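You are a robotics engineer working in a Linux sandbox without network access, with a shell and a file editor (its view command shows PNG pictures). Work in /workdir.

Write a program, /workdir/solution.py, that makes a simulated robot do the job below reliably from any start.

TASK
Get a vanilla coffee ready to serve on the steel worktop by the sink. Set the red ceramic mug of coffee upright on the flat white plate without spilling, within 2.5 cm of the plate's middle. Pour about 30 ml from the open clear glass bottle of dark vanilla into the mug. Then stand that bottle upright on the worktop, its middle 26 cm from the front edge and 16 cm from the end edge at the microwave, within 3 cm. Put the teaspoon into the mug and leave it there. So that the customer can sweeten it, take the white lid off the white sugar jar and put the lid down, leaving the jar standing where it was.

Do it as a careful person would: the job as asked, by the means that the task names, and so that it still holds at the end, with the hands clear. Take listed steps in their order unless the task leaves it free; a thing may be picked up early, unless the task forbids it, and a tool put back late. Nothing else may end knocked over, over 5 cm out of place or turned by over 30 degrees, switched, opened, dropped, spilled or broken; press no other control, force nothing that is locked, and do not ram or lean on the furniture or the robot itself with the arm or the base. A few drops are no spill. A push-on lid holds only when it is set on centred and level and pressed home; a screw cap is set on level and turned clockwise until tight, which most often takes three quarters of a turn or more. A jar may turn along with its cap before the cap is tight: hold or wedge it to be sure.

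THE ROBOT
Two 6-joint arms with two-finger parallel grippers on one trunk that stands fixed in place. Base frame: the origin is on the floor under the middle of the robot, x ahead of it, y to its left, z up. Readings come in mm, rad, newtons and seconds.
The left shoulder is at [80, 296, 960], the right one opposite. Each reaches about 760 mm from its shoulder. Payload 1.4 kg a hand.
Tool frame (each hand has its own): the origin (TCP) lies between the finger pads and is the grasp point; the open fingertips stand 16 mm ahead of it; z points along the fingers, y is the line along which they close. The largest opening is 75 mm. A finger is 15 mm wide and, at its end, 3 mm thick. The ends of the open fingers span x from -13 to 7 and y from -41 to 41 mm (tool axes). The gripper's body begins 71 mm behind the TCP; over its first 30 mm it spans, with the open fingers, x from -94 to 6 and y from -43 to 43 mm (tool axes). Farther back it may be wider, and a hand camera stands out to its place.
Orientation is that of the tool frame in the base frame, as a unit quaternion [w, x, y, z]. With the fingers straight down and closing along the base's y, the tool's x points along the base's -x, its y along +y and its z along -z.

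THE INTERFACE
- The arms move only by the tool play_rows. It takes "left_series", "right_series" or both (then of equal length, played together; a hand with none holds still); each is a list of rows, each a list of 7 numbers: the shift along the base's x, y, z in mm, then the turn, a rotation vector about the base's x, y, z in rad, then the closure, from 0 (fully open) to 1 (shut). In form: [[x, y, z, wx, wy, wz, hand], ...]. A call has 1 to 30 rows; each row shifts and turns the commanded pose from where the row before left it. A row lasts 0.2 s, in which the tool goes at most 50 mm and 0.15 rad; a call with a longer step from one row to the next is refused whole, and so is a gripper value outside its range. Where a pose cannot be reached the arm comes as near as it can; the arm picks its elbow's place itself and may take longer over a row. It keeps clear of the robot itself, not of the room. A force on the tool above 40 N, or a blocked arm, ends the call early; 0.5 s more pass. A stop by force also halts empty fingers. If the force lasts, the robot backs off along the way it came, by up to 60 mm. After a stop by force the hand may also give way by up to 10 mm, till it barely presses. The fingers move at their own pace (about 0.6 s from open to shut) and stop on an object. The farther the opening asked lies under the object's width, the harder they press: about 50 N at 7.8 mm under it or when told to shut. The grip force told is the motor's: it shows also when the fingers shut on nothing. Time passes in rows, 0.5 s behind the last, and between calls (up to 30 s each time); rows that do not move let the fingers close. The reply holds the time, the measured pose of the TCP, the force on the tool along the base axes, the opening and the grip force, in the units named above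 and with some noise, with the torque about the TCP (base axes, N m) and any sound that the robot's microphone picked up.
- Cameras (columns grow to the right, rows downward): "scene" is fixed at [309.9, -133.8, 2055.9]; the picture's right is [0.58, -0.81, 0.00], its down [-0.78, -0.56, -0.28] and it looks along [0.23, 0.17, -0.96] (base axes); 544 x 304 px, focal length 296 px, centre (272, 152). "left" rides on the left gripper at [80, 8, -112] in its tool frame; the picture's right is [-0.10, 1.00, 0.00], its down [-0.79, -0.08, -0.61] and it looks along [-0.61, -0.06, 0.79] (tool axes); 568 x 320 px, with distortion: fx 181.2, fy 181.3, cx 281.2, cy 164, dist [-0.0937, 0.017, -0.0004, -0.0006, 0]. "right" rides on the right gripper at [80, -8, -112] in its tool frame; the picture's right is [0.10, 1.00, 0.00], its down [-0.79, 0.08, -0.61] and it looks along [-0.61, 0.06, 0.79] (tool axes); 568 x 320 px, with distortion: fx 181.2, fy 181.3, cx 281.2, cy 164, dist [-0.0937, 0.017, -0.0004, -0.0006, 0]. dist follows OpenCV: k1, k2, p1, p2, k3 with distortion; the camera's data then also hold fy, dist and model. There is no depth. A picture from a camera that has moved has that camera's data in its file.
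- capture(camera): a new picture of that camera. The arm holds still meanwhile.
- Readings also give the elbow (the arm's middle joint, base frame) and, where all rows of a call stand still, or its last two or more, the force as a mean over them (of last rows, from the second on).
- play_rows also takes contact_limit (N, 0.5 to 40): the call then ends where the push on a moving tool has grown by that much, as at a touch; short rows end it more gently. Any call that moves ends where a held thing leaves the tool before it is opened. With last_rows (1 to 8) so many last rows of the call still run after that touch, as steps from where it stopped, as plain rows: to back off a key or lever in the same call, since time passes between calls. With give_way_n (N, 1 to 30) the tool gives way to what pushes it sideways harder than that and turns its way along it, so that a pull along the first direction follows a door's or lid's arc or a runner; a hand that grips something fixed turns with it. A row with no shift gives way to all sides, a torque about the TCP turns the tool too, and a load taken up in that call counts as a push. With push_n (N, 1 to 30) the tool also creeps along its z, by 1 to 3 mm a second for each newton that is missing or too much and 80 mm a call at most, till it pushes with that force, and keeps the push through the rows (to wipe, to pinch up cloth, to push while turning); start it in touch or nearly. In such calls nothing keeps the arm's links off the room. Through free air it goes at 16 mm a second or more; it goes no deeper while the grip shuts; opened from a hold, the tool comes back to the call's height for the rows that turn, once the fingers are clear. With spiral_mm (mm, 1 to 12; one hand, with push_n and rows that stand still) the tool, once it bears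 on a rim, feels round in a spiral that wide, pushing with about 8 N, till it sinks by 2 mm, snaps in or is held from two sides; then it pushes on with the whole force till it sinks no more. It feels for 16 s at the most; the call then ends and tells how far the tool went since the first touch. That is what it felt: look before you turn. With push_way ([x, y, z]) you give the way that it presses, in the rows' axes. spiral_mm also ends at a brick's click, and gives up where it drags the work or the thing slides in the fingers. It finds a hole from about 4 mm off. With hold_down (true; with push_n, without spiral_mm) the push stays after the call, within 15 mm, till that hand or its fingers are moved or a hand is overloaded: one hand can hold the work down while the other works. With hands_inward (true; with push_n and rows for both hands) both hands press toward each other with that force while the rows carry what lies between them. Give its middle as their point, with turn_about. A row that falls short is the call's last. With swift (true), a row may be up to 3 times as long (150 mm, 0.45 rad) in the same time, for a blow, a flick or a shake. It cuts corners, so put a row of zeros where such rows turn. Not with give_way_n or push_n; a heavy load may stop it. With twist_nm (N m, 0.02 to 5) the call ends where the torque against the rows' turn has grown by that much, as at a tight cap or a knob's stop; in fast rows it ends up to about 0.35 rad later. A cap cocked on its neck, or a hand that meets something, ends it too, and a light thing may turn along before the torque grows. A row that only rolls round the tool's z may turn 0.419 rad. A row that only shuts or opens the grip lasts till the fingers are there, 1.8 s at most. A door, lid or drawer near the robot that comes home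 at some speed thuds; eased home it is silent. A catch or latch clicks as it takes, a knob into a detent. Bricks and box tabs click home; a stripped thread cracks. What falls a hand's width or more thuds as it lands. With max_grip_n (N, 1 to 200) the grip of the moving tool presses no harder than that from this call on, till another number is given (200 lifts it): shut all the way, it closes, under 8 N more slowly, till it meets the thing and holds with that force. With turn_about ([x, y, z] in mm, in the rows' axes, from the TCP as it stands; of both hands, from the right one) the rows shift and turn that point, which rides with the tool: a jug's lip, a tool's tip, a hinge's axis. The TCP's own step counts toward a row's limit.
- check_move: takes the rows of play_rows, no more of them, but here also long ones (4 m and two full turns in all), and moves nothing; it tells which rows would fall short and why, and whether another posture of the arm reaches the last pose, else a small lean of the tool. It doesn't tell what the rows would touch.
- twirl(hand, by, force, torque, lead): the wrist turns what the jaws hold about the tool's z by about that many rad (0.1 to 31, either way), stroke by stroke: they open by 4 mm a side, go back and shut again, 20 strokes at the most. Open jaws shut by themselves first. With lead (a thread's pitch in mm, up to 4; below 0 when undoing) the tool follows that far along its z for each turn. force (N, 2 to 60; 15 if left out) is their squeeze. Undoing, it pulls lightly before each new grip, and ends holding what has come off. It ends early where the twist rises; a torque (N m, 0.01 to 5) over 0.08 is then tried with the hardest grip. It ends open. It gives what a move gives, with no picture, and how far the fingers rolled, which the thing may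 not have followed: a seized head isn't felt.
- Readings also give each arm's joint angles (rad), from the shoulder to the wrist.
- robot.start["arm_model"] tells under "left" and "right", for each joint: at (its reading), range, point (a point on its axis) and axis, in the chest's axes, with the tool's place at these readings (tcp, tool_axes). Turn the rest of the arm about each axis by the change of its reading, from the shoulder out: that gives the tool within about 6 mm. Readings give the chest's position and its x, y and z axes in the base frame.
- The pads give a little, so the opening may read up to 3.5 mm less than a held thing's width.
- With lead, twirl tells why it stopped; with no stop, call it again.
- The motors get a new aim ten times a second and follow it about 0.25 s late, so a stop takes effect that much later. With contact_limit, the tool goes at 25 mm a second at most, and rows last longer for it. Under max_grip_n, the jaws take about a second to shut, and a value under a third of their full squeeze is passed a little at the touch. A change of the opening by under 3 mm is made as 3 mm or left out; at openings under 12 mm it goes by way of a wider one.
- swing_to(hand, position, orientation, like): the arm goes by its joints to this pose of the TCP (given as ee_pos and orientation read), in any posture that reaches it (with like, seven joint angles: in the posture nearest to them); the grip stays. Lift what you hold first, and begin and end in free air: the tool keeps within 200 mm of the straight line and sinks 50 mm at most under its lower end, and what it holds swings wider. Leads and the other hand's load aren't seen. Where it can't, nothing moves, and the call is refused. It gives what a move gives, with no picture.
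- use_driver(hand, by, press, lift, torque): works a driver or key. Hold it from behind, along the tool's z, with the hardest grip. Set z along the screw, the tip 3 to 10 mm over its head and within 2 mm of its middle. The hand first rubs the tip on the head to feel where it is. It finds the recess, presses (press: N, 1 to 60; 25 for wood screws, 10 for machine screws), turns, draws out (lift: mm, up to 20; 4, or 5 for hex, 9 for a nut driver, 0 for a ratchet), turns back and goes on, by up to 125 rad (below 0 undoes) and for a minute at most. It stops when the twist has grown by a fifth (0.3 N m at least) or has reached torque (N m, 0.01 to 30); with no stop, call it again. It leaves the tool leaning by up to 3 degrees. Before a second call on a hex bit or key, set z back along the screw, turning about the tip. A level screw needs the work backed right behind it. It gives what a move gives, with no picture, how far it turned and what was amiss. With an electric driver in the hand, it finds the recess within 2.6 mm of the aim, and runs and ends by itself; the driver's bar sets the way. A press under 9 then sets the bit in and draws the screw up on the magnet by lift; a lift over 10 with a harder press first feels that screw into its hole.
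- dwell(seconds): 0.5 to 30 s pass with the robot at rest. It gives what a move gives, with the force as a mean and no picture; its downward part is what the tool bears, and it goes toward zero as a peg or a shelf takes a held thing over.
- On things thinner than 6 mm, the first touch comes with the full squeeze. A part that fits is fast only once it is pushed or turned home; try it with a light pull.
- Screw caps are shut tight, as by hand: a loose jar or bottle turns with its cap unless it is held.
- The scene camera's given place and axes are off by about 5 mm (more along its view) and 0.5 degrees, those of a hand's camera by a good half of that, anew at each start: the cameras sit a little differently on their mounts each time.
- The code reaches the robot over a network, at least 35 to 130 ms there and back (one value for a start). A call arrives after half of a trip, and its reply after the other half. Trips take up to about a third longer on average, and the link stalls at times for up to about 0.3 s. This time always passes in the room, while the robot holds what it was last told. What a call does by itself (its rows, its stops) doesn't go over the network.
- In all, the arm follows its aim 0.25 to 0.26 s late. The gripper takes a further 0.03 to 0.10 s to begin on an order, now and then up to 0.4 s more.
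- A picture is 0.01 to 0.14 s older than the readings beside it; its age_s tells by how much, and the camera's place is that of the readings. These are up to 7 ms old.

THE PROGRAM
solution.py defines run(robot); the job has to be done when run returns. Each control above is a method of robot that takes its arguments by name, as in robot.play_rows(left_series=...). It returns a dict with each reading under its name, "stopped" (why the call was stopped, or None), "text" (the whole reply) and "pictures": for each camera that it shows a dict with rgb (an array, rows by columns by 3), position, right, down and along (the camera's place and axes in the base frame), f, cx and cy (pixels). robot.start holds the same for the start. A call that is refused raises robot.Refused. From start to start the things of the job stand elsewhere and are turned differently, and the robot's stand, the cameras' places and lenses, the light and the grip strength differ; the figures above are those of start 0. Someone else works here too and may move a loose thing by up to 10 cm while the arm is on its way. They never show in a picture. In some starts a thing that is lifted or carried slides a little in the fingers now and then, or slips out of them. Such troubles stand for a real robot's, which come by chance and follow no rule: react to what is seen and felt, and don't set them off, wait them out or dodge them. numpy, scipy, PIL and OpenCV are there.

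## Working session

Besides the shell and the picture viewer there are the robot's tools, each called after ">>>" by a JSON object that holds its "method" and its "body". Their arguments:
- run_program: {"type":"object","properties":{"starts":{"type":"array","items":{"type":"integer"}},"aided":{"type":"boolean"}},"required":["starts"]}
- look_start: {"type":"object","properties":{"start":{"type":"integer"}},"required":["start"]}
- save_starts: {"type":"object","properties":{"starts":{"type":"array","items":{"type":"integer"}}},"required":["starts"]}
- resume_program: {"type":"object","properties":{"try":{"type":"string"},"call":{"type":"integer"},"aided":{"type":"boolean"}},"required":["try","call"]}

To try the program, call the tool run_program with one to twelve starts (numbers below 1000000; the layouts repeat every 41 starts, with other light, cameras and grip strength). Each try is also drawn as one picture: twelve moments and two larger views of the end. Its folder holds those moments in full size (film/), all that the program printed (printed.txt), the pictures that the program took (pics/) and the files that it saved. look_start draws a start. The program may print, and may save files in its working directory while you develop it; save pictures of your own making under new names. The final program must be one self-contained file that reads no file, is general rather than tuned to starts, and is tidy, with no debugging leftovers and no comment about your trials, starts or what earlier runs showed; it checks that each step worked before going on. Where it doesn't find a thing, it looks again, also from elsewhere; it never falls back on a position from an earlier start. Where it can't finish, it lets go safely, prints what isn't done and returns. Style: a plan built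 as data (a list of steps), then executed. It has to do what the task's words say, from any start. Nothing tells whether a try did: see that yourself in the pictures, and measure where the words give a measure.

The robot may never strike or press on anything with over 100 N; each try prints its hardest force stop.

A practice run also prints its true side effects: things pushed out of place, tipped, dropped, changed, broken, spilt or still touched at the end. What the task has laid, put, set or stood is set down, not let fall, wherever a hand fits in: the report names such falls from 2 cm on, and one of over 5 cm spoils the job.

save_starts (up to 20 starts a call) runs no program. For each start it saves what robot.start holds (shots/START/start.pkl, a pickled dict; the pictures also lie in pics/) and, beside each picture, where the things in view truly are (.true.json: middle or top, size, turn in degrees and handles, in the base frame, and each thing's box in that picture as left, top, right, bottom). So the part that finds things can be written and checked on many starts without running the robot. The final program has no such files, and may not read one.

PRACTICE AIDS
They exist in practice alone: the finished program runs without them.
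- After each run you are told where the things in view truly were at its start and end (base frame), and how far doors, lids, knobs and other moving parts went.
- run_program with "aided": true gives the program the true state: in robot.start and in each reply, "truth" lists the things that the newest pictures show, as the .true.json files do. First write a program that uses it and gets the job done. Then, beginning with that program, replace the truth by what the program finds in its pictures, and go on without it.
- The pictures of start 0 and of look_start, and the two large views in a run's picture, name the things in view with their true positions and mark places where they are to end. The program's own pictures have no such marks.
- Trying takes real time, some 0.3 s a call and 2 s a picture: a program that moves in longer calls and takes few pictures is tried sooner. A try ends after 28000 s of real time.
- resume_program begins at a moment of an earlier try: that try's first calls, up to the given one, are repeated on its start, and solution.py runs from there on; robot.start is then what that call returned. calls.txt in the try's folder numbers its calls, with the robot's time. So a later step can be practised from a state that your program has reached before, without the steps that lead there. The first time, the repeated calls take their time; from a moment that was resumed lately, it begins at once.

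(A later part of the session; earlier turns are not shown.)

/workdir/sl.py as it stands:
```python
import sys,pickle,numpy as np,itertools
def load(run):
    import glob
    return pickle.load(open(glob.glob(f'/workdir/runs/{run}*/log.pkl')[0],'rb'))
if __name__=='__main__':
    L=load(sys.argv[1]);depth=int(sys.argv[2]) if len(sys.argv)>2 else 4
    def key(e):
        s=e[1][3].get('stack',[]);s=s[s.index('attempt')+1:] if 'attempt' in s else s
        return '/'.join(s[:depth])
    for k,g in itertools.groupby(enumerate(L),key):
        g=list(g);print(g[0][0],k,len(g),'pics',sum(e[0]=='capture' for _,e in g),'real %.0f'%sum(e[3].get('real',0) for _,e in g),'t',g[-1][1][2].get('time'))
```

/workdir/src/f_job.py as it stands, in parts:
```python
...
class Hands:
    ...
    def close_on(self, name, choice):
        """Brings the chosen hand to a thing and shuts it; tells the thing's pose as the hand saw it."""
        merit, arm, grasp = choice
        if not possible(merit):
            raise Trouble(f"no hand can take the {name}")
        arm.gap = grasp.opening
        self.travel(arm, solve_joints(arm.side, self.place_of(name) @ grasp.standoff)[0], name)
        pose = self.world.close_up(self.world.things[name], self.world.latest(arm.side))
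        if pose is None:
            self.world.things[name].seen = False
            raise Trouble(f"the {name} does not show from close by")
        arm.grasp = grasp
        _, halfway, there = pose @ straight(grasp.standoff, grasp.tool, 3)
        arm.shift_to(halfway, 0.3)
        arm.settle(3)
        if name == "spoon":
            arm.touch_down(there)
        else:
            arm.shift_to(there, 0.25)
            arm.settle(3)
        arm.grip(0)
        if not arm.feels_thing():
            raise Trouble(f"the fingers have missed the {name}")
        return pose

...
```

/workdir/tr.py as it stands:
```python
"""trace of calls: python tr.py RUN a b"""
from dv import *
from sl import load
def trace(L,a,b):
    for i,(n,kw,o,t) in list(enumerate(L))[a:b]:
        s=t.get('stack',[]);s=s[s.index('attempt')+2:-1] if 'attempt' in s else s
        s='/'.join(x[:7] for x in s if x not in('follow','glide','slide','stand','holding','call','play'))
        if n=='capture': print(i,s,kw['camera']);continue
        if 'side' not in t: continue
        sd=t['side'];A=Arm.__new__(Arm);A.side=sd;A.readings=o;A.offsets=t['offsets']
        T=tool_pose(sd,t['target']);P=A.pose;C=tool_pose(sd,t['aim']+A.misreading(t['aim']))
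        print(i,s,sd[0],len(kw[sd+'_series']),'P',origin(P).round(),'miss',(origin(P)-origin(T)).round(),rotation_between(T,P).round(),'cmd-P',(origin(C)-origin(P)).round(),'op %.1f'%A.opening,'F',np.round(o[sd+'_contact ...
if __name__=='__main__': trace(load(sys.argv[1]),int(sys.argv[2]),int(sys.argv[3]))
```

>>> {"method": "run_program", "body": {"starts": [91,85,90,83]}}

```text
start 91: the program ran to its end; ended at 488 s after 333 calls; force stops 0; side effects: none; picture: runs/018_start91/film.png
truly, at the start (base frame, mm): mug middle [523.0, -282.0, 957.0], turned 90.0 degrees; side plate middle [611.0, -90.0, 920.0], turned 90.0 degrees; vanilla bottle middle [818.0, 141.0, 987.0], turned 18.0 degrees; left back counter worktop top [612.0, -27.0, 910.0], turned -90.0 degrees; teaspoon middle [367.0, -164.0, 917.0], turned 19.0 degrees; sugar jar middle [565.0, 76.0, 978.0], turned -159.0 degrees; brown vanilla cap middle [450.0, 280.0, 918.0], turned 90.0 degrees; microwave power dial middle [480.0, 497.0, 1045.0], turned to 180.0 degrees (shut 0.0, open 180.0); microwave timer dial middle [480.0, 497.0, 948.0], turned to 0.0 degrees (shut 0.0, open 300.0); white sugar lid middle [565.0, 76.0, 1044.0], turned -159.0 degrees
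truly, at the end (base frame, mm): mug middle [607.0, -80.0, 964.0], turned 115.0 degrees; side plate middle [611.0, -90.0, 920.0], turned 90.0 degrees; vanilla bottle middle [569.0, 191.0, 987.0], turned 19.0 degrees; left back counter worktop top [612.0, -27.0, 910.0], turned -90.0 degrees; teaspoon middle [629.0, -90.0, 984.0], turned -168.0 degrees; sugar jar middle [592.0, 97.0, 978.0], turned -149.0 degrees; white sugar lid middle [376.0, 171.0, 925.0], turned -30.0 degrees; microwave power dial middle [480.0, 497.0, 1045.0], turned to 180.0 degrees (shut 0.0, open 180.0); brown vanilla cap middle [450.0, 280.0, 918.0], turned 90.0 degrees; microwave timer dial middle [480.0, 497.0, 948.0], turned to 0.0 degrees (shut 0.0, open 300.0)
truly, parts that move: microwave power dial turns from 0 (shut) to 180 (open) degrees: 180 at the start, 180 to 180 on the way, 180 at the end; microwave timer dial turns from 0 (shut) to 300 (open) degrees: 0 at the start, 0 to 0 on the way, 0 at the end; washing-up liquid pump slides from 0 (shut) to 14 (open) mm: -0 at the start, -0 to -0 on the way, -0 at the end
Trouble (pour 30 ml of vanilla into the mug): the bottle does not show from close by
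Trouble (pour 30 ml of vanilla into the mug): the bottle does not show from close by
Trouble (pour 30 ml of vanilla into the mug): the bottle does not show from close by
Trouble (pour 30 ml of vanilla into the mug): the bottle does not show from close by
Trouble (pour 30 ml of vanilla into the mug): the bottle does not show from close by
Trouble (pour 30 ml of vanilla into the mug): the bottle does not show from close by
Trouble (stand the bottle in its place): the bottle does not show from close by
Trouble (put the teaspoon into the mug): something has been moved
Trouble (take the lid off the sugar jar): the right arm was stopped: stopped in row 2 (right hand): the held thing left the tool; the commanded pose is now the measured one
Not done: pour 30 ml of vanilla into the mug
calls 334 real 1331 cpu 119

start 85: the program ran to its end; ended at 590 s after 395 calls; force stops 0; side effects: none; picture: runs/018_start85/film.png
truly, at the start (base frame, mm): mug middle [562.0, -299.0, 957.0], turned 90.0 degrees; side plate middle [657.0, -40.0, 920.0], turned 90.0 degrees; vanilla bottle middle [778.0, 281.0, 987.0], turned -95.0 degrees; left back counter worktop top [662.0, 23.0, 910.0], turned -90.0 degrees; teaspoon middle [393.0, -164.0, 917.0], turned -53.0 degrees; sugar jar middle [597.0, 152.0, 978.0], turned -42.0 degrees; brown vanilla cap middle [500.0, 330.0, 918.0], turned 90.0 degrees; white sugar lid middle [597.0, 152.0, 1044.0], turned -42.0 degrees; microwave timer dial middle [530.0, 547.0, 948.0], turned to 0.0 degrees (shut 0.0, open 300.0); microwave power dial middle [530.0, 547.0, 1045.0], turned to 180.0 degrees (shut 0.0, open 180.0); back counter cupboard door middle [401.0, 78.0, 515.0], turned to 0.0 degrees (shut 0.0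, open 94.0)
truly, at the end (base frame, mm): mug middle [662.0, -29.0, 964.0], turned 103.0 degrees; side plate middle [657.0, -40.0, 920.0], turned 90.0 degrees; vanilla bottle middle [608.0, 235.0, 987.0], turned -111.0 degrees; left back counter worktop top [662.0, 23.0, 910.0], turned -90.0 degrees; teaspoon middle [688.0, -45.0, 987.0], turned -163.0 degrees; sugar jar middle [606.0, 155.0, 978.0], turned -38.0 degrees; white sugar lid middle [414.0, 211.0, 925.0], turned 91.0 degrees; brown vanilla cap middle [500.0, 330.0, 918.0], turned 90.0 degrees; microwave power dial middle [530.0, 547.0, 1045.0], turned to 180.0 degrees (shut 0.0, open 180.0); microwave timer dial middle [530.0, 547.0, 948.0], turned to 0.0 degrees (shut 0.0, open 300.0)
truly, parts that move: microwave timer dial turns from 0 (shut) to 300 (open) degrees: 0 at the start, 0 to 0 on the way, 0 at the end; microwave power dial turns from 0 (shut) to 180 (open) degrees: 180 at the start, 180 to 180 on the way, 180 at the end; back counter cupboard door turns from 0 (shut) to 94 (open) degrees: 0 at the start, 0 to 0 on the way, 0 at the end; washing-up liquid pump slides from 0 (shut) to 14 (open) mm: -0 at the start, -0 to -0 on the way, -0 at the end; tap spout turns from 0 (shut) to 60 (open) degrees: 0 at the start, 0 to 0 on the way, 0 at the end; microwave door turns from 0 (shut) to 100 (open) degrees: 0 at the start, 0 to 0 on the way, 0 at the end
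Trouble (take the lid off the sugar jar): something has been moved
Trouble (take the lid off the sugar jar): something has been moved
Trouble (take the lid off the sugar jar): something has been moved
Trouble (take the lid off the sugar jar): something has been moved
Trouble (take the lid off the sugar jar): something has been moved
All is done.
calls 396 real 1798 cpu 60

start 90: the program ran to its end; ended at 544 s after 364 calls; force stops 0; side effects: none; picture: runs/018_start90/film.png
truly, at the start (base frame, mm): mug middle [546.0, -114.0, 957.0], turned 90.0 degrees; side plate middle [705.0, 56.0, 920.0], turned -90.0 degrees; vanilla bottle middle [666.0, 362.0, 987.0], turned -24.0 degrees; left back counter worktop top [762.0, 223.0, 910.0], turned -90.0 degrees; teaspoon middle [487.0, 71.0, 917.0], turned -86.0 degrees; sugar jar middle [564.0, 294.0, 978.0], turned 65.0 degrees; white sugar lid middle [564.0, 294.0, 1044.0], turned 65.0 degrees; brown vanilla cap middle [600.0, 530.0, 918.0], turned 90.0 degrees; back counter cupboard door middle [501.0, 278.0, 515.0], turned to 0.0 degrees (shut 0.0, open 94.0)
truly, at the end (base frame, mm): mug middle [704.0, 56.0, 964.0], turned 158.0 degrees; side plate middle [705.0, 56.0, 920.0], turned -90.0 degrees; vanilla bottle middle [702.0, 436.0, 987.0], turned 35.0 degrees; left back counter worktop top [762.0, 223.0, 910.0], turned -90.0 degrees; teaspoon middle [744.0, 55.0, 988.0], turned -151.0 degrees; sugar jar middle [558.0, 288.0, 978.0], turned 73.0 degrees
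truly, parts that move: back counter cupboard door turns from 0 (shut) to 94 (open) degrees: 0 at the start, 0 to 0 on the way, 0 at the end; microwave power dial turns from 0 (shut) to 180 (open) degrees: 180 at the start, 180 to 180 on the way, 180 at the end; microwave timer dial turns from 0 (shut) to 300 (open) degrees: 0 at the start, 0 to 0 on the way, 0 at the end; washing-up liquid pump slides from 0 (shut) to 14 (open) mm: -0 at the start, -0 to -0 on the way, -0 at the end; tap spout turns from 0 (shut) to 60 (open) degrees: 0 at the start, 0 to 0 on the way, 0 at the end
Trouble (take the lid off the sugar jar): something has been moved
Trouble (take the lid off the sugar jar): something has been moved
Trouble (leave the jar where it was): the open jar has left the fingers
All is done.
calls 365 real 1717 cpu 51

start 83: the program ran to its end; ended at 423 s after 301 calls; force stops 0; side effects: none; picture: runs/018_start83/film.png
truly, at the start (base frame, mm): mug middle [536.0, -268.0, 957.0], turned 90.0 degrees; side plate middle [530.0, -42.0, 920.0], turned 90.0 degrees; vanilla bottle middle [669.0, 230.0, 987.0], turned 53.0 degrees; left back counter worktop top [612.0, -27.0, 910.0], turned -90.0 degrees; teaspoon middle [346.0, -144.0, 917.0], turned -101.0 degrees; sugar jar middle [463.0, 185.0, 978.0], turned 46.0 degrees; brown vanilla cap middle [450.0, 280.0, 918.0], turned 90.0 degrees; white sugar lid middle [463.0, 185.0, 1044.0], turned 46.0 degrees; microwave power dial middle [480.0, 497.0, 1045.0], turned to 180.0 degrees (shut 0.0, open 180.0); microwave timer dial middle [480.0, 497.0, 948.0], turned to 0.0 degrees (shut 0.0, open 300.0)
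truly, at the end (base frame, mm): mug middle [529.0, -31.0, 964.0], turned 105.0 degrees; side plate middle [530.0, -42.0, 920.0], turned 90.0 degrees; vanilla bottle middle [548.0, 191.0, 987.0], turned 59.0 degrees; left back counter worktop top [612.0, -27.0, 910.0], turned -90.0 degrees; teaspoon middle [552.0, -37.0, 987.0], turned -152.0 degrees; sugar jar middle [473.0, 210.0, 978.0], turned 48.0 degrees; white sugar lid middle [473.0, 210.0, 1044.0], turned 48.0 degrees; microwave power dial middle [480.0, 497.0, 1045.0], turned to 180.0 degrees (shut 0.0, open 180.0); brown vanilla cap middle [450.0, 280.0, 918.0], turned 90.0 degrees; microwave timer dial middle [480.0, 497.0, 948.0], turned to 0.0 degrees (shut 0.0, open 300.0)
truly, parts that move: microwave power dial turns from 0 (shut) to 180 (open) degrees: 180 at the start, 180 to 180 on the way, 180 at the end; microwave timer dial turns from 0 (shut) to 300 (open) degrees: 0 at the start, 0 to 0 on the way, 0 at the end; washing-up liquid pump slides from 0 (shut) to 14 (open) mm: -0 at the start, -0 to -0 on the way, -0 at the end
Trouble (take the lid off the sugar jar): the fingers have missed the jar
Trouble (take the lid off the sugar jar): the fingers have missed the jar
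Trouble (take the lid off the sugar jar): the fingers have missed the jar
Trouble (take the lid off the sugar jar): the fingers have missed the jar
Trouble (take the lid off the sugar jar): the fingers have missed the jar
Trouble (take the lid off the sugar jar): the fingers have missed the jar
Not done: take the lid off the sugar jar; put the lid down
calls 302 real 1222 cpu 60
```

```bash
cd /workdir; cat > ev.py <<'E'
"""index of captures / events: python ev.py RUN [substr]"""
from sl import load
import sys,itertools
L=load(sys.argv[1]);sub=sys.argv[2] if len(sys.argv)>2 else ''
def key(e):
    s=e[1][3].get('stack',[]);s=s[s.index('attempt')+1:] if 'attempt' in s else s
    return '/'.join(x[:8] for x in s if x not in('follow','slide','play','call','take','holding','stand','proceed','look','settle','shift_to'))
for k,g in itertools.groupby(enumerate(L),key):
    g=list(g)
    if sub in k: print(g[0][0],k,' '.join((str(i)+e[1]['camera'][0]) if e[0]=='capture' else '.' for i,e in g))
E
python ev.py 018_start83 open_jar | head -12; python tr.py 018_start83 158 182 | cut -c1-170; python ev.py 018_start91 pour | head -4
```

```text
183 open_jar/close_on/travel . 184r . 186r . 188r
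189 open_jar/close_on . .
191 open_jar/close_on/grip .
199 open_jar/close_on/travel . 200r 201s . 203r . 205r
206 open_jar/close_on . .
208 open_jar/close_on/grip .
216 open_jar/close_on/travel . 217r . 219r . 221r
222 open_jar/close_on . .
224 open_jar/close_on/grip .
232 open_jar/close_on/travel . 233r 234s . 236r . 238r
239 open_jar/close_on . .
241 open_jar/close_on/grip .
158 pick/close_o/travel/proceed r 6 P [ 353. -102.  988.] miss [ 1. -0.  2.] [0. 0. 0.] cmd-P [ 1.  2. -3.] op 30.3 F [-2. -1.  0.] pull 0.0 
159 pick/close_o/travel/proceed/look right
160 pick/close_o/travel/proceed/look scene
161 pick/close_o/travel/proceed/look left
162 pick/close_o/shift_t r 5 P [352. -93. 957.] miss [ 0.  0. -1.] [-0. -0.  0.] cmd-P [-2. -0. -5.] op 30.3 F [2. 1. 3.] pull 0.0 
163 pick/close_o/touch_d/shift_t r 6 P [353. -91. 928.] miss [ 0. -1. -0.] [-0.  0. -0.] cmd-P [-3.  1. -5.] op 30.3 F [ 1. -0.  2.] pull 0.0 
164 pick/close_o/touch_d/shift_t r 3 P [352. -91. 925.] miss [-1. -1.  7.] [-0.  0. -0.] cmd-P [ -2.   1. -13.] op 30.4 F [3. 2. 9.] pull 0.0 
165 pick/close_o/grip r 2 P [351. -91. 925.] miss [-2. -1.  7.] [ 0.  0. -0.] cmd-P [ -1.   1. -13.] op 8.1 F [0. 0. 7.] pull 0.0 
166 pick/lift/shift_t r 6 P [351. -92. 952.] miss [-0. -1. -1.] [ 0.  0. -0.] cmd-P [-0.  0.  8.] op 8.1 F [-1.  0. -2.] pull 0.2 
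167 travel/proceed r 11 P [ 432.  -50. 1028.] miss [ 1. -0.  1.] [ 0.  0. -0.] cmd-P [ 1. -0. 10.] op 8.1 F [ 2.  1. -1.] pull 0.2 
168 travel/proceed/look scene
169 travel/proceed r 10 P [ 478.  -28. 1132.] miss [-1. -0. -0.] [ 0.  0. -0.] cmd-P [-0. -2. 13.] op 8.1 F [3. 3. 0.] pull 0.2 
170 travel/proceed/look scene
171 travel/proceed r 13 P [ 555.  -41. 1154.] miss [ 0. -0. -2.] [-0.  0.  0.] cmd-P [-0.  1. -7.] op 8.1 F [2. 1. 3.] pull 0.2 
172 travel/proceed/look scene
173 touch_d/shift_t r 16 P [ 554.  -40. 1043.] miss [-1.  1. -1.] [-0.  0.  0.] cmd-P [-1.  0. -4.] op 8.1 F [-0. -0.  2.] pull 0.2 
174 touch_d/shift_t r 4 P [ 555.  -38. 1040.] miss [0. 3. 5.] [ 1. -1.  0.] cmd-P [ -2.  -1. -13.] op 8.1 F [ 0. -1.  4.] pull 0.0 
175 touch_d/shift_t r 3 P [ 556.  -40. 1041.] miss [ 1.  1. 16.] [ 1. -3. -0.] cmd-P [ -3.   0. -24.] op 8.1 F [-0. -0.  4.] pull 0.0 
176 let_go/relax r 3 P [ 558.  -42. 1044.] miss [ 1. -2.  3.] [ 0. -0. -0.] cmd-P [0. 0. 9.] op 8.1 F [-0.  0. -0.] pull 0.0 
177 let_go/grip r 2 P [ 558.  -42. 1044.] miss [ 2. -2.  4.] [ 0. -0. -0.] cmd-P [-0.  0.  8.] op 30.1 F [-2. -1. -0.] pull 0.0 
178 let_go/shift_t r 7 P [ 509.  -70. 1060.] miss [ 0.  0. -0.] [ 0. -0.  0.] cmd-P [-3. -2.  1.] op 30.1 F [ 1.  2. -0.] pull 0.0 
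179 park/travel/proceed r 17 P [ 225. -326. 1167.] miss [-2. -1.  1.] [ 0. -1. -0.] cmd-P [-1.  2.  2.] op 75.0 F [ 2.  3. -5.] pull 0.0 
180 look scene
181 look left
44 pour/pick/close_on/travel . 45l 46s 47r . 49l 50s 51r . 53l 54s 55r
60 pour/pick/close_on/travel . 61l 62s 63r . 65l 66s 67r . 69l 70s 71r
76 pour/pick/close_on/travel . 77l 78s 79r . 81l 82s 83r . 85l 86s 87r
92 pour/pick/close_on/travel . 93l 94s 95r . 97l 98s 99r . 101l 102s 103r
```

```bash
cd /workdir && wc -l src/*.py && ls runs | tail -20 && cat src/f_job.py
```

```text
  189 src/a_geo.py
  173 src/b_arm.py
  377 src/c_see.py
  301 src/d_world.py
  451 src/e_plan.py
  391 src/f_job.py
   48 src/z_dev.py
 1930 total
013_start0
014_start0
015_start0
015_start17
015_start18
015_start2
015_start25
015_start30
015_start34
015_start37
015_start38
015_start6
015_start8
015_start9
016_start0
017_start0
018_start83
018_start85
018_start90
018_start91


# ---------------------------------------------------------------- handling things

VIEWPOINTS = ((10, 0, 62, 83, -35, 38), (-35, 8, 60, 83, 20, -25))
OTHER_VIEWPOINTS = ((-5, 22, 85, 80, -25, 25), (-25, 25, 88, 80, 10, -10))
BYSTANDERS = {"soap", "bowl", "cap"}


class Hands:
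    """Finds, takes, carries and sets down things with either arm."""

    def __init__(self, robot):
        readings = dict(robot.start)
        self.arms = {side: Arm(robot, side, readings) for side in SIDES}
        self.world = World(robot, self.arms)
        self.sought = {"plate", "mug", "jar", "bottle", "spoon"} | BYSTANDERS

    def in_sight(self, name):
        return name in self.world.things and self.world.things[name].seen

    def place_of(self, name):
        if not self.in_sight(name):
            raise Trouble(f"the {name} is not in sight")
        return self.world.things[name].pose

    def missing(self):
        held = {arm.held for arm in self.arms.values()}
        return sorted(name for name in self.sought - BYSTANDERS - held if not self.in_sight(name))

    def knows_places(self):
        return not self.missing()

    def survey(self):
        """Looks over the worktop from several viewpoints, and from more if something is missing."""
        world = self.world
        if world.things:
            self.clear_hands()
        else:
            for arm in self.arms.values():
                rise = straight(arm.pose, shift(z=1110 - arm.pose[2, 3]) @ arm.pose, 5)[1:]
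                arm.follow(np.vstack([solve_joints(arm.side, rise)[0], mirrored(arm.side, HOME)]))
        world.views = [world.take(camera) for camera in world.cameras]
        for viewpoints in (VIEWPOINTS, OTHER_VIEWPOINTS):
            for arm in self.arms.values():
                for joints in viewpoints:
                    arm.follow(mirrored(arm.side, joints))
                    world.views.append(world.take(arm.side))
                arm.follow(mirrored(arm.side, HOME))
            world.find_all(self.sought - {arm.held for arm in self.arms.values()})
            if self.knows_places():
                return
        raise Trouble("not found: " + ", ".join(self.missing()))

    def proceed(self, arm, way, pace, toward):
        """Follows joints; on the way toward a thing it stops to see that this is still in place."""
        places = origin(tool_pose(arm.side, way))
        stops = [np.argmax(norm(places - places[-1], axis=1) < left) for left in (170, 80) if toward]
        for part in filter(len, np.split(way, stops)):
            arm.follow(part, pace)
            self.feel(arm)
            arm.settle(5 if arm.grasp and (part[-1] == way[-1]).all() else 12)
            if toward and self.world.look("scene" if arm.held else arm.side, toward):
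                raise Trouble("something has been moved")

    def travel(self, arm, joints, toward=None):
        way = free_route(Space(self.world, arm, max(arm.opening, arm.gap), arm.load), joints)
        self.proceed(arm, way, 0.5 if arm.held else 0.85, toward)

    def carry(self, arm, tool, toward=None):
        """Goes to a tool pose with the held thing low and upright."""
        if not arm.pull:
            self.lift(arm)
        tools = level_route(Space(self.world, arm, arm.opening, arm.load), tool)
        self.proceed(arm, solve_joints(arm.side, tools)[0], 0.35, toward)

    def feel(self, arm):
        if arm.held and not arm.feels_thing():
            raise Trouble(f"the {arm.held} has left the fingers")

    def close_on(self, name, choice):
        """Brings the chosen hand to a thing and shuts it; tells the thing's pose as the hand saw it."""
        merit, arm, grasp = choice
        if not possible(merit):
            raise Trouble(f"no hand can take the {name}")
        arm.gap = grasp.opening
        self.travel(arm, solve_joints(arm.side, self.place_of(name) @ grasp.standoff)[0], name)
        pose = self.world.close_up(self.world.things[name], self.world.latest(arm.side))
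        if pose is None:
            self.world.things[name].seen = False
            raise Trouble(f"the {name} does not show from close by")
        arm.grasp = grasp
        _, halfway, there = pose @ straight(grasp.standoff, grasp.tool, 3)
        arm.shift_to(halfway, 0.3)
        arm.settle(3)
        if name == "spoon":
            arm.touch_down(there)
        else:
            arm.shift_to(there, 0.25)
            arm.settle(3)
        arm.grip(0)
        if not arm.feels_thing():
            raise Trouble(f"the fingers have missed the {name}")
        return pose

    def pick(self, name, choice):
        self.close_on(name, choice)
        choice.arm.held = self.world.things.pop(name).name
        self.lift(choice.arm)
        return choice.arm

    def lift(self, arm):
        """Takes the weight of the held thing and raises it a little."""
        arm.pull = SHAPES[arm.held].weight
        arm.shift_to(arm.held_pose @ arm.grasp.lifted, 0.25)
        self.feel(arm)
        arm.settle(8)

    def holding(self, name, use):
        """Gets a thing into a hand so that it is fit for a use, if need be by way of a handier place."""
        world, use = self.world, cache(use)
        for arm in self.arms.values():
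            if arm.held == name:
                if possible(np.ravel(use(arm, arm.grasp))[0]):
                    return arm
                self.put_aside(arm, use)
        self.clear_hands()
        for relays_left in (2, 1, 0):
            pose, choice = self.place_of(name), choose(world, name, use)
            if choice.merit >= 5 or "jar" in name or not relays_left:
                break
            merit, spot = relay(world, name, pose, takings(world, name), use)
            if not possible(merit) or merit < choice.merit + 5:
                break
            self.set_down(self.pick(name, choose(world, name, partial(reach, world, name, spot))), spot)
            self.review()
        return self.pick(name, choice)

    def stand(self, name, goal, toward=None):
        """Stands a thing with its middle at a goal, turned as is handiest."""
        arm = self.holding(name, lambda arm, grasp: reach(self.world, name, goal, arm, grasp).max())
        spin = SPINS[reach(self.world, name, goal, arm, arm.grasp).argmax()]
        self.set_down(arm, goal @ spin @ inv(middle_of(name)), toward)

    def lower(self, arm, goal, toward=None):
        """Carries the held thing to a pose and lowers it until it stands."""
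        self.carry(arm, goal @ arm.grasp.lifted, toward)
        if arm.held == "mug":
            self.world.regauge(arm)
        arm.touch_down(goal @ arm.grasp.tool)

    def set_down(self, arm, goal, toward=None):
        self.lower(arm, goal, toward)
        self.let_go(arm, goal)

    def place_aside(self, arm, use=lambda arm, grasp: COMFORT):
        """A place close by for the held thing, where it can be taken anew for a use; None if there is none."""
        merit, spot = relay(self.world, arm.held, arm.held_pose, [(UNSPUN, arm, arm.grasp)], use)
        return spot if possible(merit) else None

    def put_aside(self, arm, *use):
        spot = self.place_aside(arm, *use)
        if spot is None:
            raise Trouble(f"there is no place for the {arm.held}")
        self.set_down(arm, spot)
        self.review()

    def let_go(self, arm, pose):
        """Opens the fingers and backs away; what was held is taken to be at the pose."""
        arm.relax()
        if arm.held:
            self.world.put(arm.held, pose)
        arm.held = None
        arm.grip(arm.grasp.opening)
        away, arm.grasp = arm.held_pose @ arm.grasp.standoff, None
        arm.shift_to(away, 0.3)

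    def park(self):
        """Takes the empty hands off whatever they are at, and out of the way."""
        for arm in self.arms.values():
            if arm.grasp and not (arm.held and arm.feels_thing()):
                fallen = shift(*origin(arm.held_pose)[:2], TOP) @ turn(2, bearing(*arm.held_pose[:2, 0]))
                self.let_go(arm, fallen)
        for arm in self.arms.values():
            if not arm.held and np.abs(arm.joints - mirrored(arm.side, HOME)).max() > 12:
                arm.gap = WIDEST
                self.travel(arm, mirrored(arm.side, HOME))

    def review(self):
        self.park()
        self.world.look()

    def clear_hands(self):
        self.park()
        for arm in self.arms.values():
            if arm.held:
                self.put_aside(arm)


def middle_of(name):
    """A thing's middle in its own frame; the mug's handle draws it a little off the axis."""
    return shift(8 * (name == "mug"))


# ---------------------------------------------------------------- the job

VANILLA = 30.0                  # ml
FLOW = 4.0                      # ml that leave the bottle for each further degree of tilt
BOTTLE_GOAL = (260, -160)       # from the worktop's corner


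class Job(Hands):
    """The steps of the job, each with the test that tells whether it is done."""

    def __init__(self, robot):
        super().__init__(robot)
        self.poured = 0.0
        self.jar_place = None       # where the jar stood when it was first touched

    def stands_at(self, name, goal, within):
        return self.in_sight(name) and apart(self.place_of(name) @ middle_of(name), goal) < within

    def set_mug(self):
        self.stand("mug", shift(*origin(self.place_of("plate"))[:2], TOP + PLATE_FLOOR), "plate")

    def mug_is_set(self):
        return self.in_sight("plate") and self.stands_at("mug", self.place_of("plate"), 14)

    def pour(self):
        """Takes the bottle to the mug, and the other hand to where its camera sees the coffee."""
        world, mug = self.world, self.place_of("mug")

        def planner():
            return cache(partial(plan_pour, world, {arm: lookouts(world, arm) for arm in self.arms.values()}))

        def use(arm, grasp):
            onward = reach(world, "bottle", self.bottle_goal(), arm, grasp).max()
            return plan(arm, grasp).merit - 4 * (not possible(onward))
        plan = planner()
        arm = self.holding("bottle", use)
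        if self.place_of("mug") is not mug:
            plan = planner()
        watcher, (merit, tools, lookout) = world.other(arm), plan(arm, arm.grasp)
        if not possible(merit):
            raise Trouble("there is no way to pour while the other hand watches")
        self.carry(arm, tools(0), "mug")
        self.travel(watcher, lookout, "mug")
        watched = world.close_up(world.things["mug"], world.latest(watcher.side))
        if watched is None:
            raise Trouble("the mug does not show from close by")
        self.dose(arm, tools, lambda: coffee_depths(world.take(watcher.side), watched))

    def dose(self, arm, tools, depths):
        """Tips the bottle ever farther, and back a little after each time to see what has come out."""
        before, earlier, tilt = depths(), self.poured, 60.0
        try:
            arm.slide(tools(np.linspace(0, tilt - 7, 12)), 0.6)
            while self.poured < VANILLA - 2.5 and tilt < TILTS[-1]:
                arm.settle(8)
                tilt += 3 if self.poured < earlier + 3 else min(VANILLA - self.poured, 9) / FLOW
                arm.slide(tools(np.array([tilt])), 0.7)
                arm.slide(tools(np.array([tilt - 7])), 1.0)
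                self.feel(arm)
                self.poured = earlier + coffee_gain(before, depths())
        finally:
            arm.slide(tools(np.linspace(tilt - 7, 0, 16)), 0.6)

    def is_poured(self):
        return self.poured > VANILLA - 7

    def bottle_goal(self):
        return shift(*(self.world.corner + BOTTLE_GOAL), TOP)

    def stand_bottle(self):
        self.stand("bottle", self.bottle_goal())

    def bottle_stands(self):
        return self.in_sight("bottle") and self.stands_at("bottle", self.bottle_goal(), 18)

    def dip_spoon(self):
        world = self.world
        self.place_of("mug")
        arm = self.holding("spoon", lambda arm, grasp: dippings(world, arm, grasp)[0].max())
        merits, spoons = dippings(world, arm, arm.grasp)
        spoon = spoons[merits.argmax()]
        self.travel(arm, solve_joints(arm.side, shift(z=RIM_CLEARANCE) @ spoon @ arm.grasp.tool)[0], "mug")
        arm.touch_down(spoon @ arm.grasp.tool)
        self.feel(arm)
        if arm.held_pose[2, 3] > spoon[2, 3] + 35:
            raise Trouble("the spoon has not gone into the mug")
        self.let_go(arm, spoon)

    def spoon_is_in(self):
        return self.world.spoon_is_in()

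    def open_jar(self):
        """One hand holds the jar down, where both can get at it, and the other takes the lid off."""
        world = self.world
        self.clear_hands()
        stood = self.place_of("jar")
        place, hold, pull = plan_opening(world, stood)
        holder, puller, carried = hold.arm, pull.arm, apart(place, stood) > 1
        self.close_on("jar", hold)
        if self.jar_place is None:
            self.jar_place = stood
        if carried:
            holder.held = world.things.pop("jar").name
            world.kept_free = holder.balls()
            self.lower(holder, place)
            holder.relax()
            holder.held = None
            world.put("jar", place, True)
        self.pull_lid(holder, puller, self.close_on("jar", pull))
        self.sought = self.sought - {"jar"} | {"open jar", "lid"}
        puller.held, puller.grasp = "lid", puller.grasp.moved(shift(z=-LID_SEAT))
        del world.things["jar"]
        holder.held = "open jar"
        if carried:
            holder.relax()
        else:
            self.let_go(holder, place)

    def pull_lid(self, holder, puller, jar):
        """Pulls at the lid, harder and harder, and lifts it clear of the jar."""
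        def spread():
            return puller.pose[2, 3] - holder.pose[2, 3]
        shut = spread()
        for force, arm in product((6, 9, 12, 16, 20, 25, 30), (holder, puller)):
            arm.bear(force if arm is puller else -force)
            if "heard: pop" in arm.readings["text"] or spread() > shut + 12:
                break
        puller.pull = SHAPES["lid"].weight
        puller.slide(jar @ puller.grasp.lifted, 0.3)
        puller.settle(10)
        if spread() < shut + 25 or not puller.feels_thing():
            raise Trouble("the lid has not come off in the fingers")

    def jar_is_open(self):
        return "open jar" in self.sought

    def lay_lid(self):
        for arm in self.arms.values():
            if arm.held == "lid":
                if self.world.other(arm).held and self.place_aside(arm) is None:
                    self.return_jar()
                    self.review()
                self.put_aside(arm)

    def lid_lies(self):
        return self.in_sight("lid")

    def return_jar(self):
        name, self.world.kept_free = "open jar" if self.jar_is_open() else "jar", NO_BALLS
        self.set_down(self.holding(name, partial(reach, self.world, name, self.jar_place)), self.jar_place)

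    def jar_is_back(self):
        return self.jar_place is None or any(self.stands_at(name, self.jar_place, 20) for name in ("jar", "open jar"))


Step = namedtuple("Step", "words do is_done")
PLAN = [
    Step("find the things", Job.survey, Job.knows_places),
    Step("set the mug on the plate", Job.set_mug, Job.mug_is_set),
    Step("pour 30 ml of vanilla into the mug", Job.pour, Job.is_poured),
    Step("stand the bottle in its place", Job.stand_bottle, Job.bottle_stands),
    Step("put the teaspoon into the mug", Job.dip_spoon, Job.spoon_is_in),
    Step("take the lid off the sugar jar", Job.open_jar, Job.jar_is_open),
    Step("put the lid down", Job.lay_lid, Job.lid_lies),
    Step("leave the jar where it was", Job.return_jar, Job.jar_is_back),
]
TRIES = 6


def attempt(robot, job, words, action):
    try:
        action(job)
    except (Trouble, robot.Refused) as trouble:
        print(f"Trouble ({words}): {trouble}")


def run(robot):
    """Works on the first step that is not done, looks at the outcome, and so on to the end."""
    job, tries = Job(robot), Counter()
    while step := next((step for step in PLAN if tries[step] < TRIES and not step.is_done(job)), None):
        tries[step] += 1
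        attempt(robot, job, step.words, step.do)
        if step is not PLAN[0]:
            attempt(robot, job, "look at the outcome", Job.review)
    attempt(robot, job, "let go", Job.clear_hands)
    undone = [step.words for step in PLAN[1:] if not step.is_done(job)]
    print("Not done: " + "; ".join(undone) if undone else "All is done.")
```

```bash
cd /workdir && cat src/b_arm.py
```

```text
# ---------------------------------------------------------------- moving an arm

STIFFNESS = np.radians([80, 80, 80, 10, 10, 10]) * 1000    # N mm per degree at each joint
FRICTION = np.array([0.2, 0.72, 0.43, 0.32, 0.25, 0.2])    # by so much a moving joint lags
STRIDE, SWEEP = 42.0, 7.0                                  # the longest shift and turn of a row


class Arm:
    """One arm. Its joints are soft, stick and read a little wrong; its moves allow for that."""

    def __init__(self, robot, side, readings):
        self.robot, self.side, self.readings = robot, side, readings
        self.offsets = np.zeros(6)      # the constant part of true joints minus read joints
        self.trim = np.zeros(6)         # by how much the joints come to rest off their aim
        self.command = self.read        # the joints last commanded
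        self.lead = np.zeros(6)         # the part of that command which overcomes friction
        self.target = self.joints       # the true joints last wanted
        self.gap = self.opening         # the opening wanted by the end of the next move
        self.last_gap = self.gap
        self.grasp = None               # set for as long as the fingers are around a thing
        self.held = None                # that thing's name, once they are shut on it
        self.pull = 0.0                 # the upward force on it, in N
        self.mount = inv(tool_pose(side, self.read)) @ camera_pose(readings["pictures"][side])

    @property
    def read(self):
        angles, sign = np.degrees(self.readings[self.side + "_joint angles"]), SIDES[self.side]
        return np.array([-sign * angles[0], angles[1], angles[3], angles[4],
                         sign * (angles[5] - 90), -sign * angles[6]])

    @property
    def opening(self):
        return self.readings[self.side + "_opening"]

    @property
    def joints(self):
        return self.read + self.misreading(self.read)

    @property
    def pose(self):
        return tool_pose(self.side, self.joints)

    @property
    def wanted(self):
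        return tool_pose(self.side, self.target)

    @property
    def held_pose(self):
        return self.pose @ inv(self.grasp.tool)

    @property
    def load(self):
        return load_balls(self.held, self.grasp.tool) if self.held else NO_BALLS

    def balls(self):
        return arm_balls(self.side, self.joints, self.opening, self.load)

    def feels_thing(self):
        """Whether the shut fingers stand as far apart as the grasp wants."""
        return self.gap == 0 and self.grasp.width[0] < self.opening < self.grasp.width[1]

    def misreading(self, joints):
        """True joints minus read joints: the offsets, and the shoulder's bend under the arm's weight."""
        lever = apart(tool_pose(self.side, joints) @ shift(-44, 0, -110), shift(*arm_base(self.side)))
        return self.offsets + columns(0, 0.0029 * (lever - 320), 0, 0, 0, 0)

    def give(self, joints):
        """By how much the joints have to be overdriven for the pull."""
        if not self.pull:
            return 0
        *frames, tool = joint_frames(self.side, joints)
        middle = origin(tool @ inv(self.grasp.tool) @ shift(z=self.grasp.tool[2, 3]))
        return self.pull * columns(*(np.cross(frame[..., :3, axis], middle - origin(frame))[..., 2]
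                                     for frame, axis in zip(frames, JOINT_AXES))) / STIFFNESS

    def play(self, commands):
        """Plays one row to each of the joint commands."""
        poses = tool_pose(self.side, np.vstack([self.command, commands]))
        gaps = np.where(np.arange(len(commands))[::-1] < 3, self.gap, self.last_gap)
        rows = np.column_stack([np.diff(origin(poses), axis=0),
                                np.radians(rotation_between(poses[:-1], poses[1:])),
                                np.clip(1 - gaps / WIDEST, 0, 1)])
        reply = self.robot.play_rows(**{self.side + "_series": rows.tolist()})
        self.readings.update(reply)
        self.command, self.last_gap = commands[-1], self.gap
        if reply["stopped"]:
            self.command, self.lead, self.target = self.read, np.zeros(6), self.joints
            raise Trouble(f"the {self.side} arm was stopped: {reply['stopped']}")

    def follow(self, joints, pace=1.0):
        """Moves smoothly through true joints."""
        joints = np.clip(np.atleast_2d(joints), LOWEST + self.offsets, HIGHEST + self.offsets)
        aims = np.vstack([self.command - self.lead,
                          joints - self.misreading(joints) + self.trim + self.give(joints)])
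        aims = resampled(aims, np.arange(len(aims)), np.arange(0, len(joints) + 0.01, 0.1))
        leads = list(accumulate(np.diff(aims, axis=0), initial=self.lead,
                                func=lambda lead, step: np.clip(lead + 5 * step, -FRICTION, FRICTION)))
        commands = np.clip(aims + leads, LOWEST, HIGHEST)
        self.target, self.lead = joints[-1], leads[-1]
        clock = np.append(0, np.cumsum(np.maximum(effort(self.side, commands), effort(self.side, aims) / pace)))
        calls = int(np.ceil(clock[-1] / 26))
        span = clock[-1] / calls
        rows = np.arange(np.ceil(span) + 2)
        ticks = np.cumsum(np.minimum(np.minimum(rows + 1, rows[::-1] + 1), 3))
        for call in range(calls):
            self.play(resampled(commands, clock, span * (call + ticks / ticks[-1])))

    def slide(self, poses, pace):
        """Moves through tool poses, or as near to them as the arm gets."""
        joints, room = solve_joints(self.side, poses, self.offsets)
        if room.min() < -12:
            raise Trouble(f"the {self.side} arm cannot reach")
        self.follow(joints, pace)

    def shift_to(self, pose, pace):
        self.slide(straight(self.wanted, pose, 6), pace)

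    def settle(self, within):
        """Makes up for what the joints still trail; the hand must be free to move."""
        for _ in range(3):
            miss = norm(origin(self.wanted) - origin(self.pose))
            if miss > 45:
                raise Trouble(f"the {self.side} hand is held back")
            near = max(miss, norm(rotation_between(self.wanted, self.pose))) < within
            self.trim = np.clip(self.trim + (0.5 if near else 0.9) * (self.target - self.joints), -4, 4)
            if near:
                return
            self.follow(self.target, 0.5)

    def bear(self, pull):
        """Changes the pull on the held thing without moving it."""
        self.pull = pull
        self.follow(self.target, 0.4)

    def touch_down(self, pose):
        """Lowers the hand to a pose, and farther for as long as it meets nothing."""
        self.shift_to(pose, 0.2)
        self.pull = 0.0
        for depth in (10, 20, 30):
            self.shift_to(shift(z=-depth) @ pose, 0.25)
            if self.pose[2, 3] > self.wanted[2, 3] + 6:
                return
        raise Trouble(f"the {self.side} hand found nothing under it")

    def relax(self):
        """Stops pressing on whatever the hand touches."""
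        self.pull, self.trim = 0.0, np.zeros(6)
        self.follow(self.joints, 0.5)

    def grip(self, gap):
        self.gap = gap
        self.play(np.array([self.command] * 2))


def effort(side, joints):
    """How many rows at full speed each step from one set of joints to the next takes."""
    poses = tool_pose(side, joints)
    return np.max([norm(np.diff(origin(poses), axis=0), axis=1) / STRIDE,
                   norm(rotation_between(poses[:-1], poses[1:]), axis=1) / SWEEP,
                   np.abs(np.diff(joints, axis=0)).max(1) / (1.5 * SWEEP)], axis=0) + 1e-6


def resampled(values, clock, times):
    return np.column_stack([np.interp(times, clock, column) for column in values.T])


def camera_pose(picture):
    pose = shift(*picture["position"])
    left, _, right = np.linalg.svd(columns(picture["right"], picture["down"], picture["along"]))
    pose[:3, :3] = left @ right
    return pose
```

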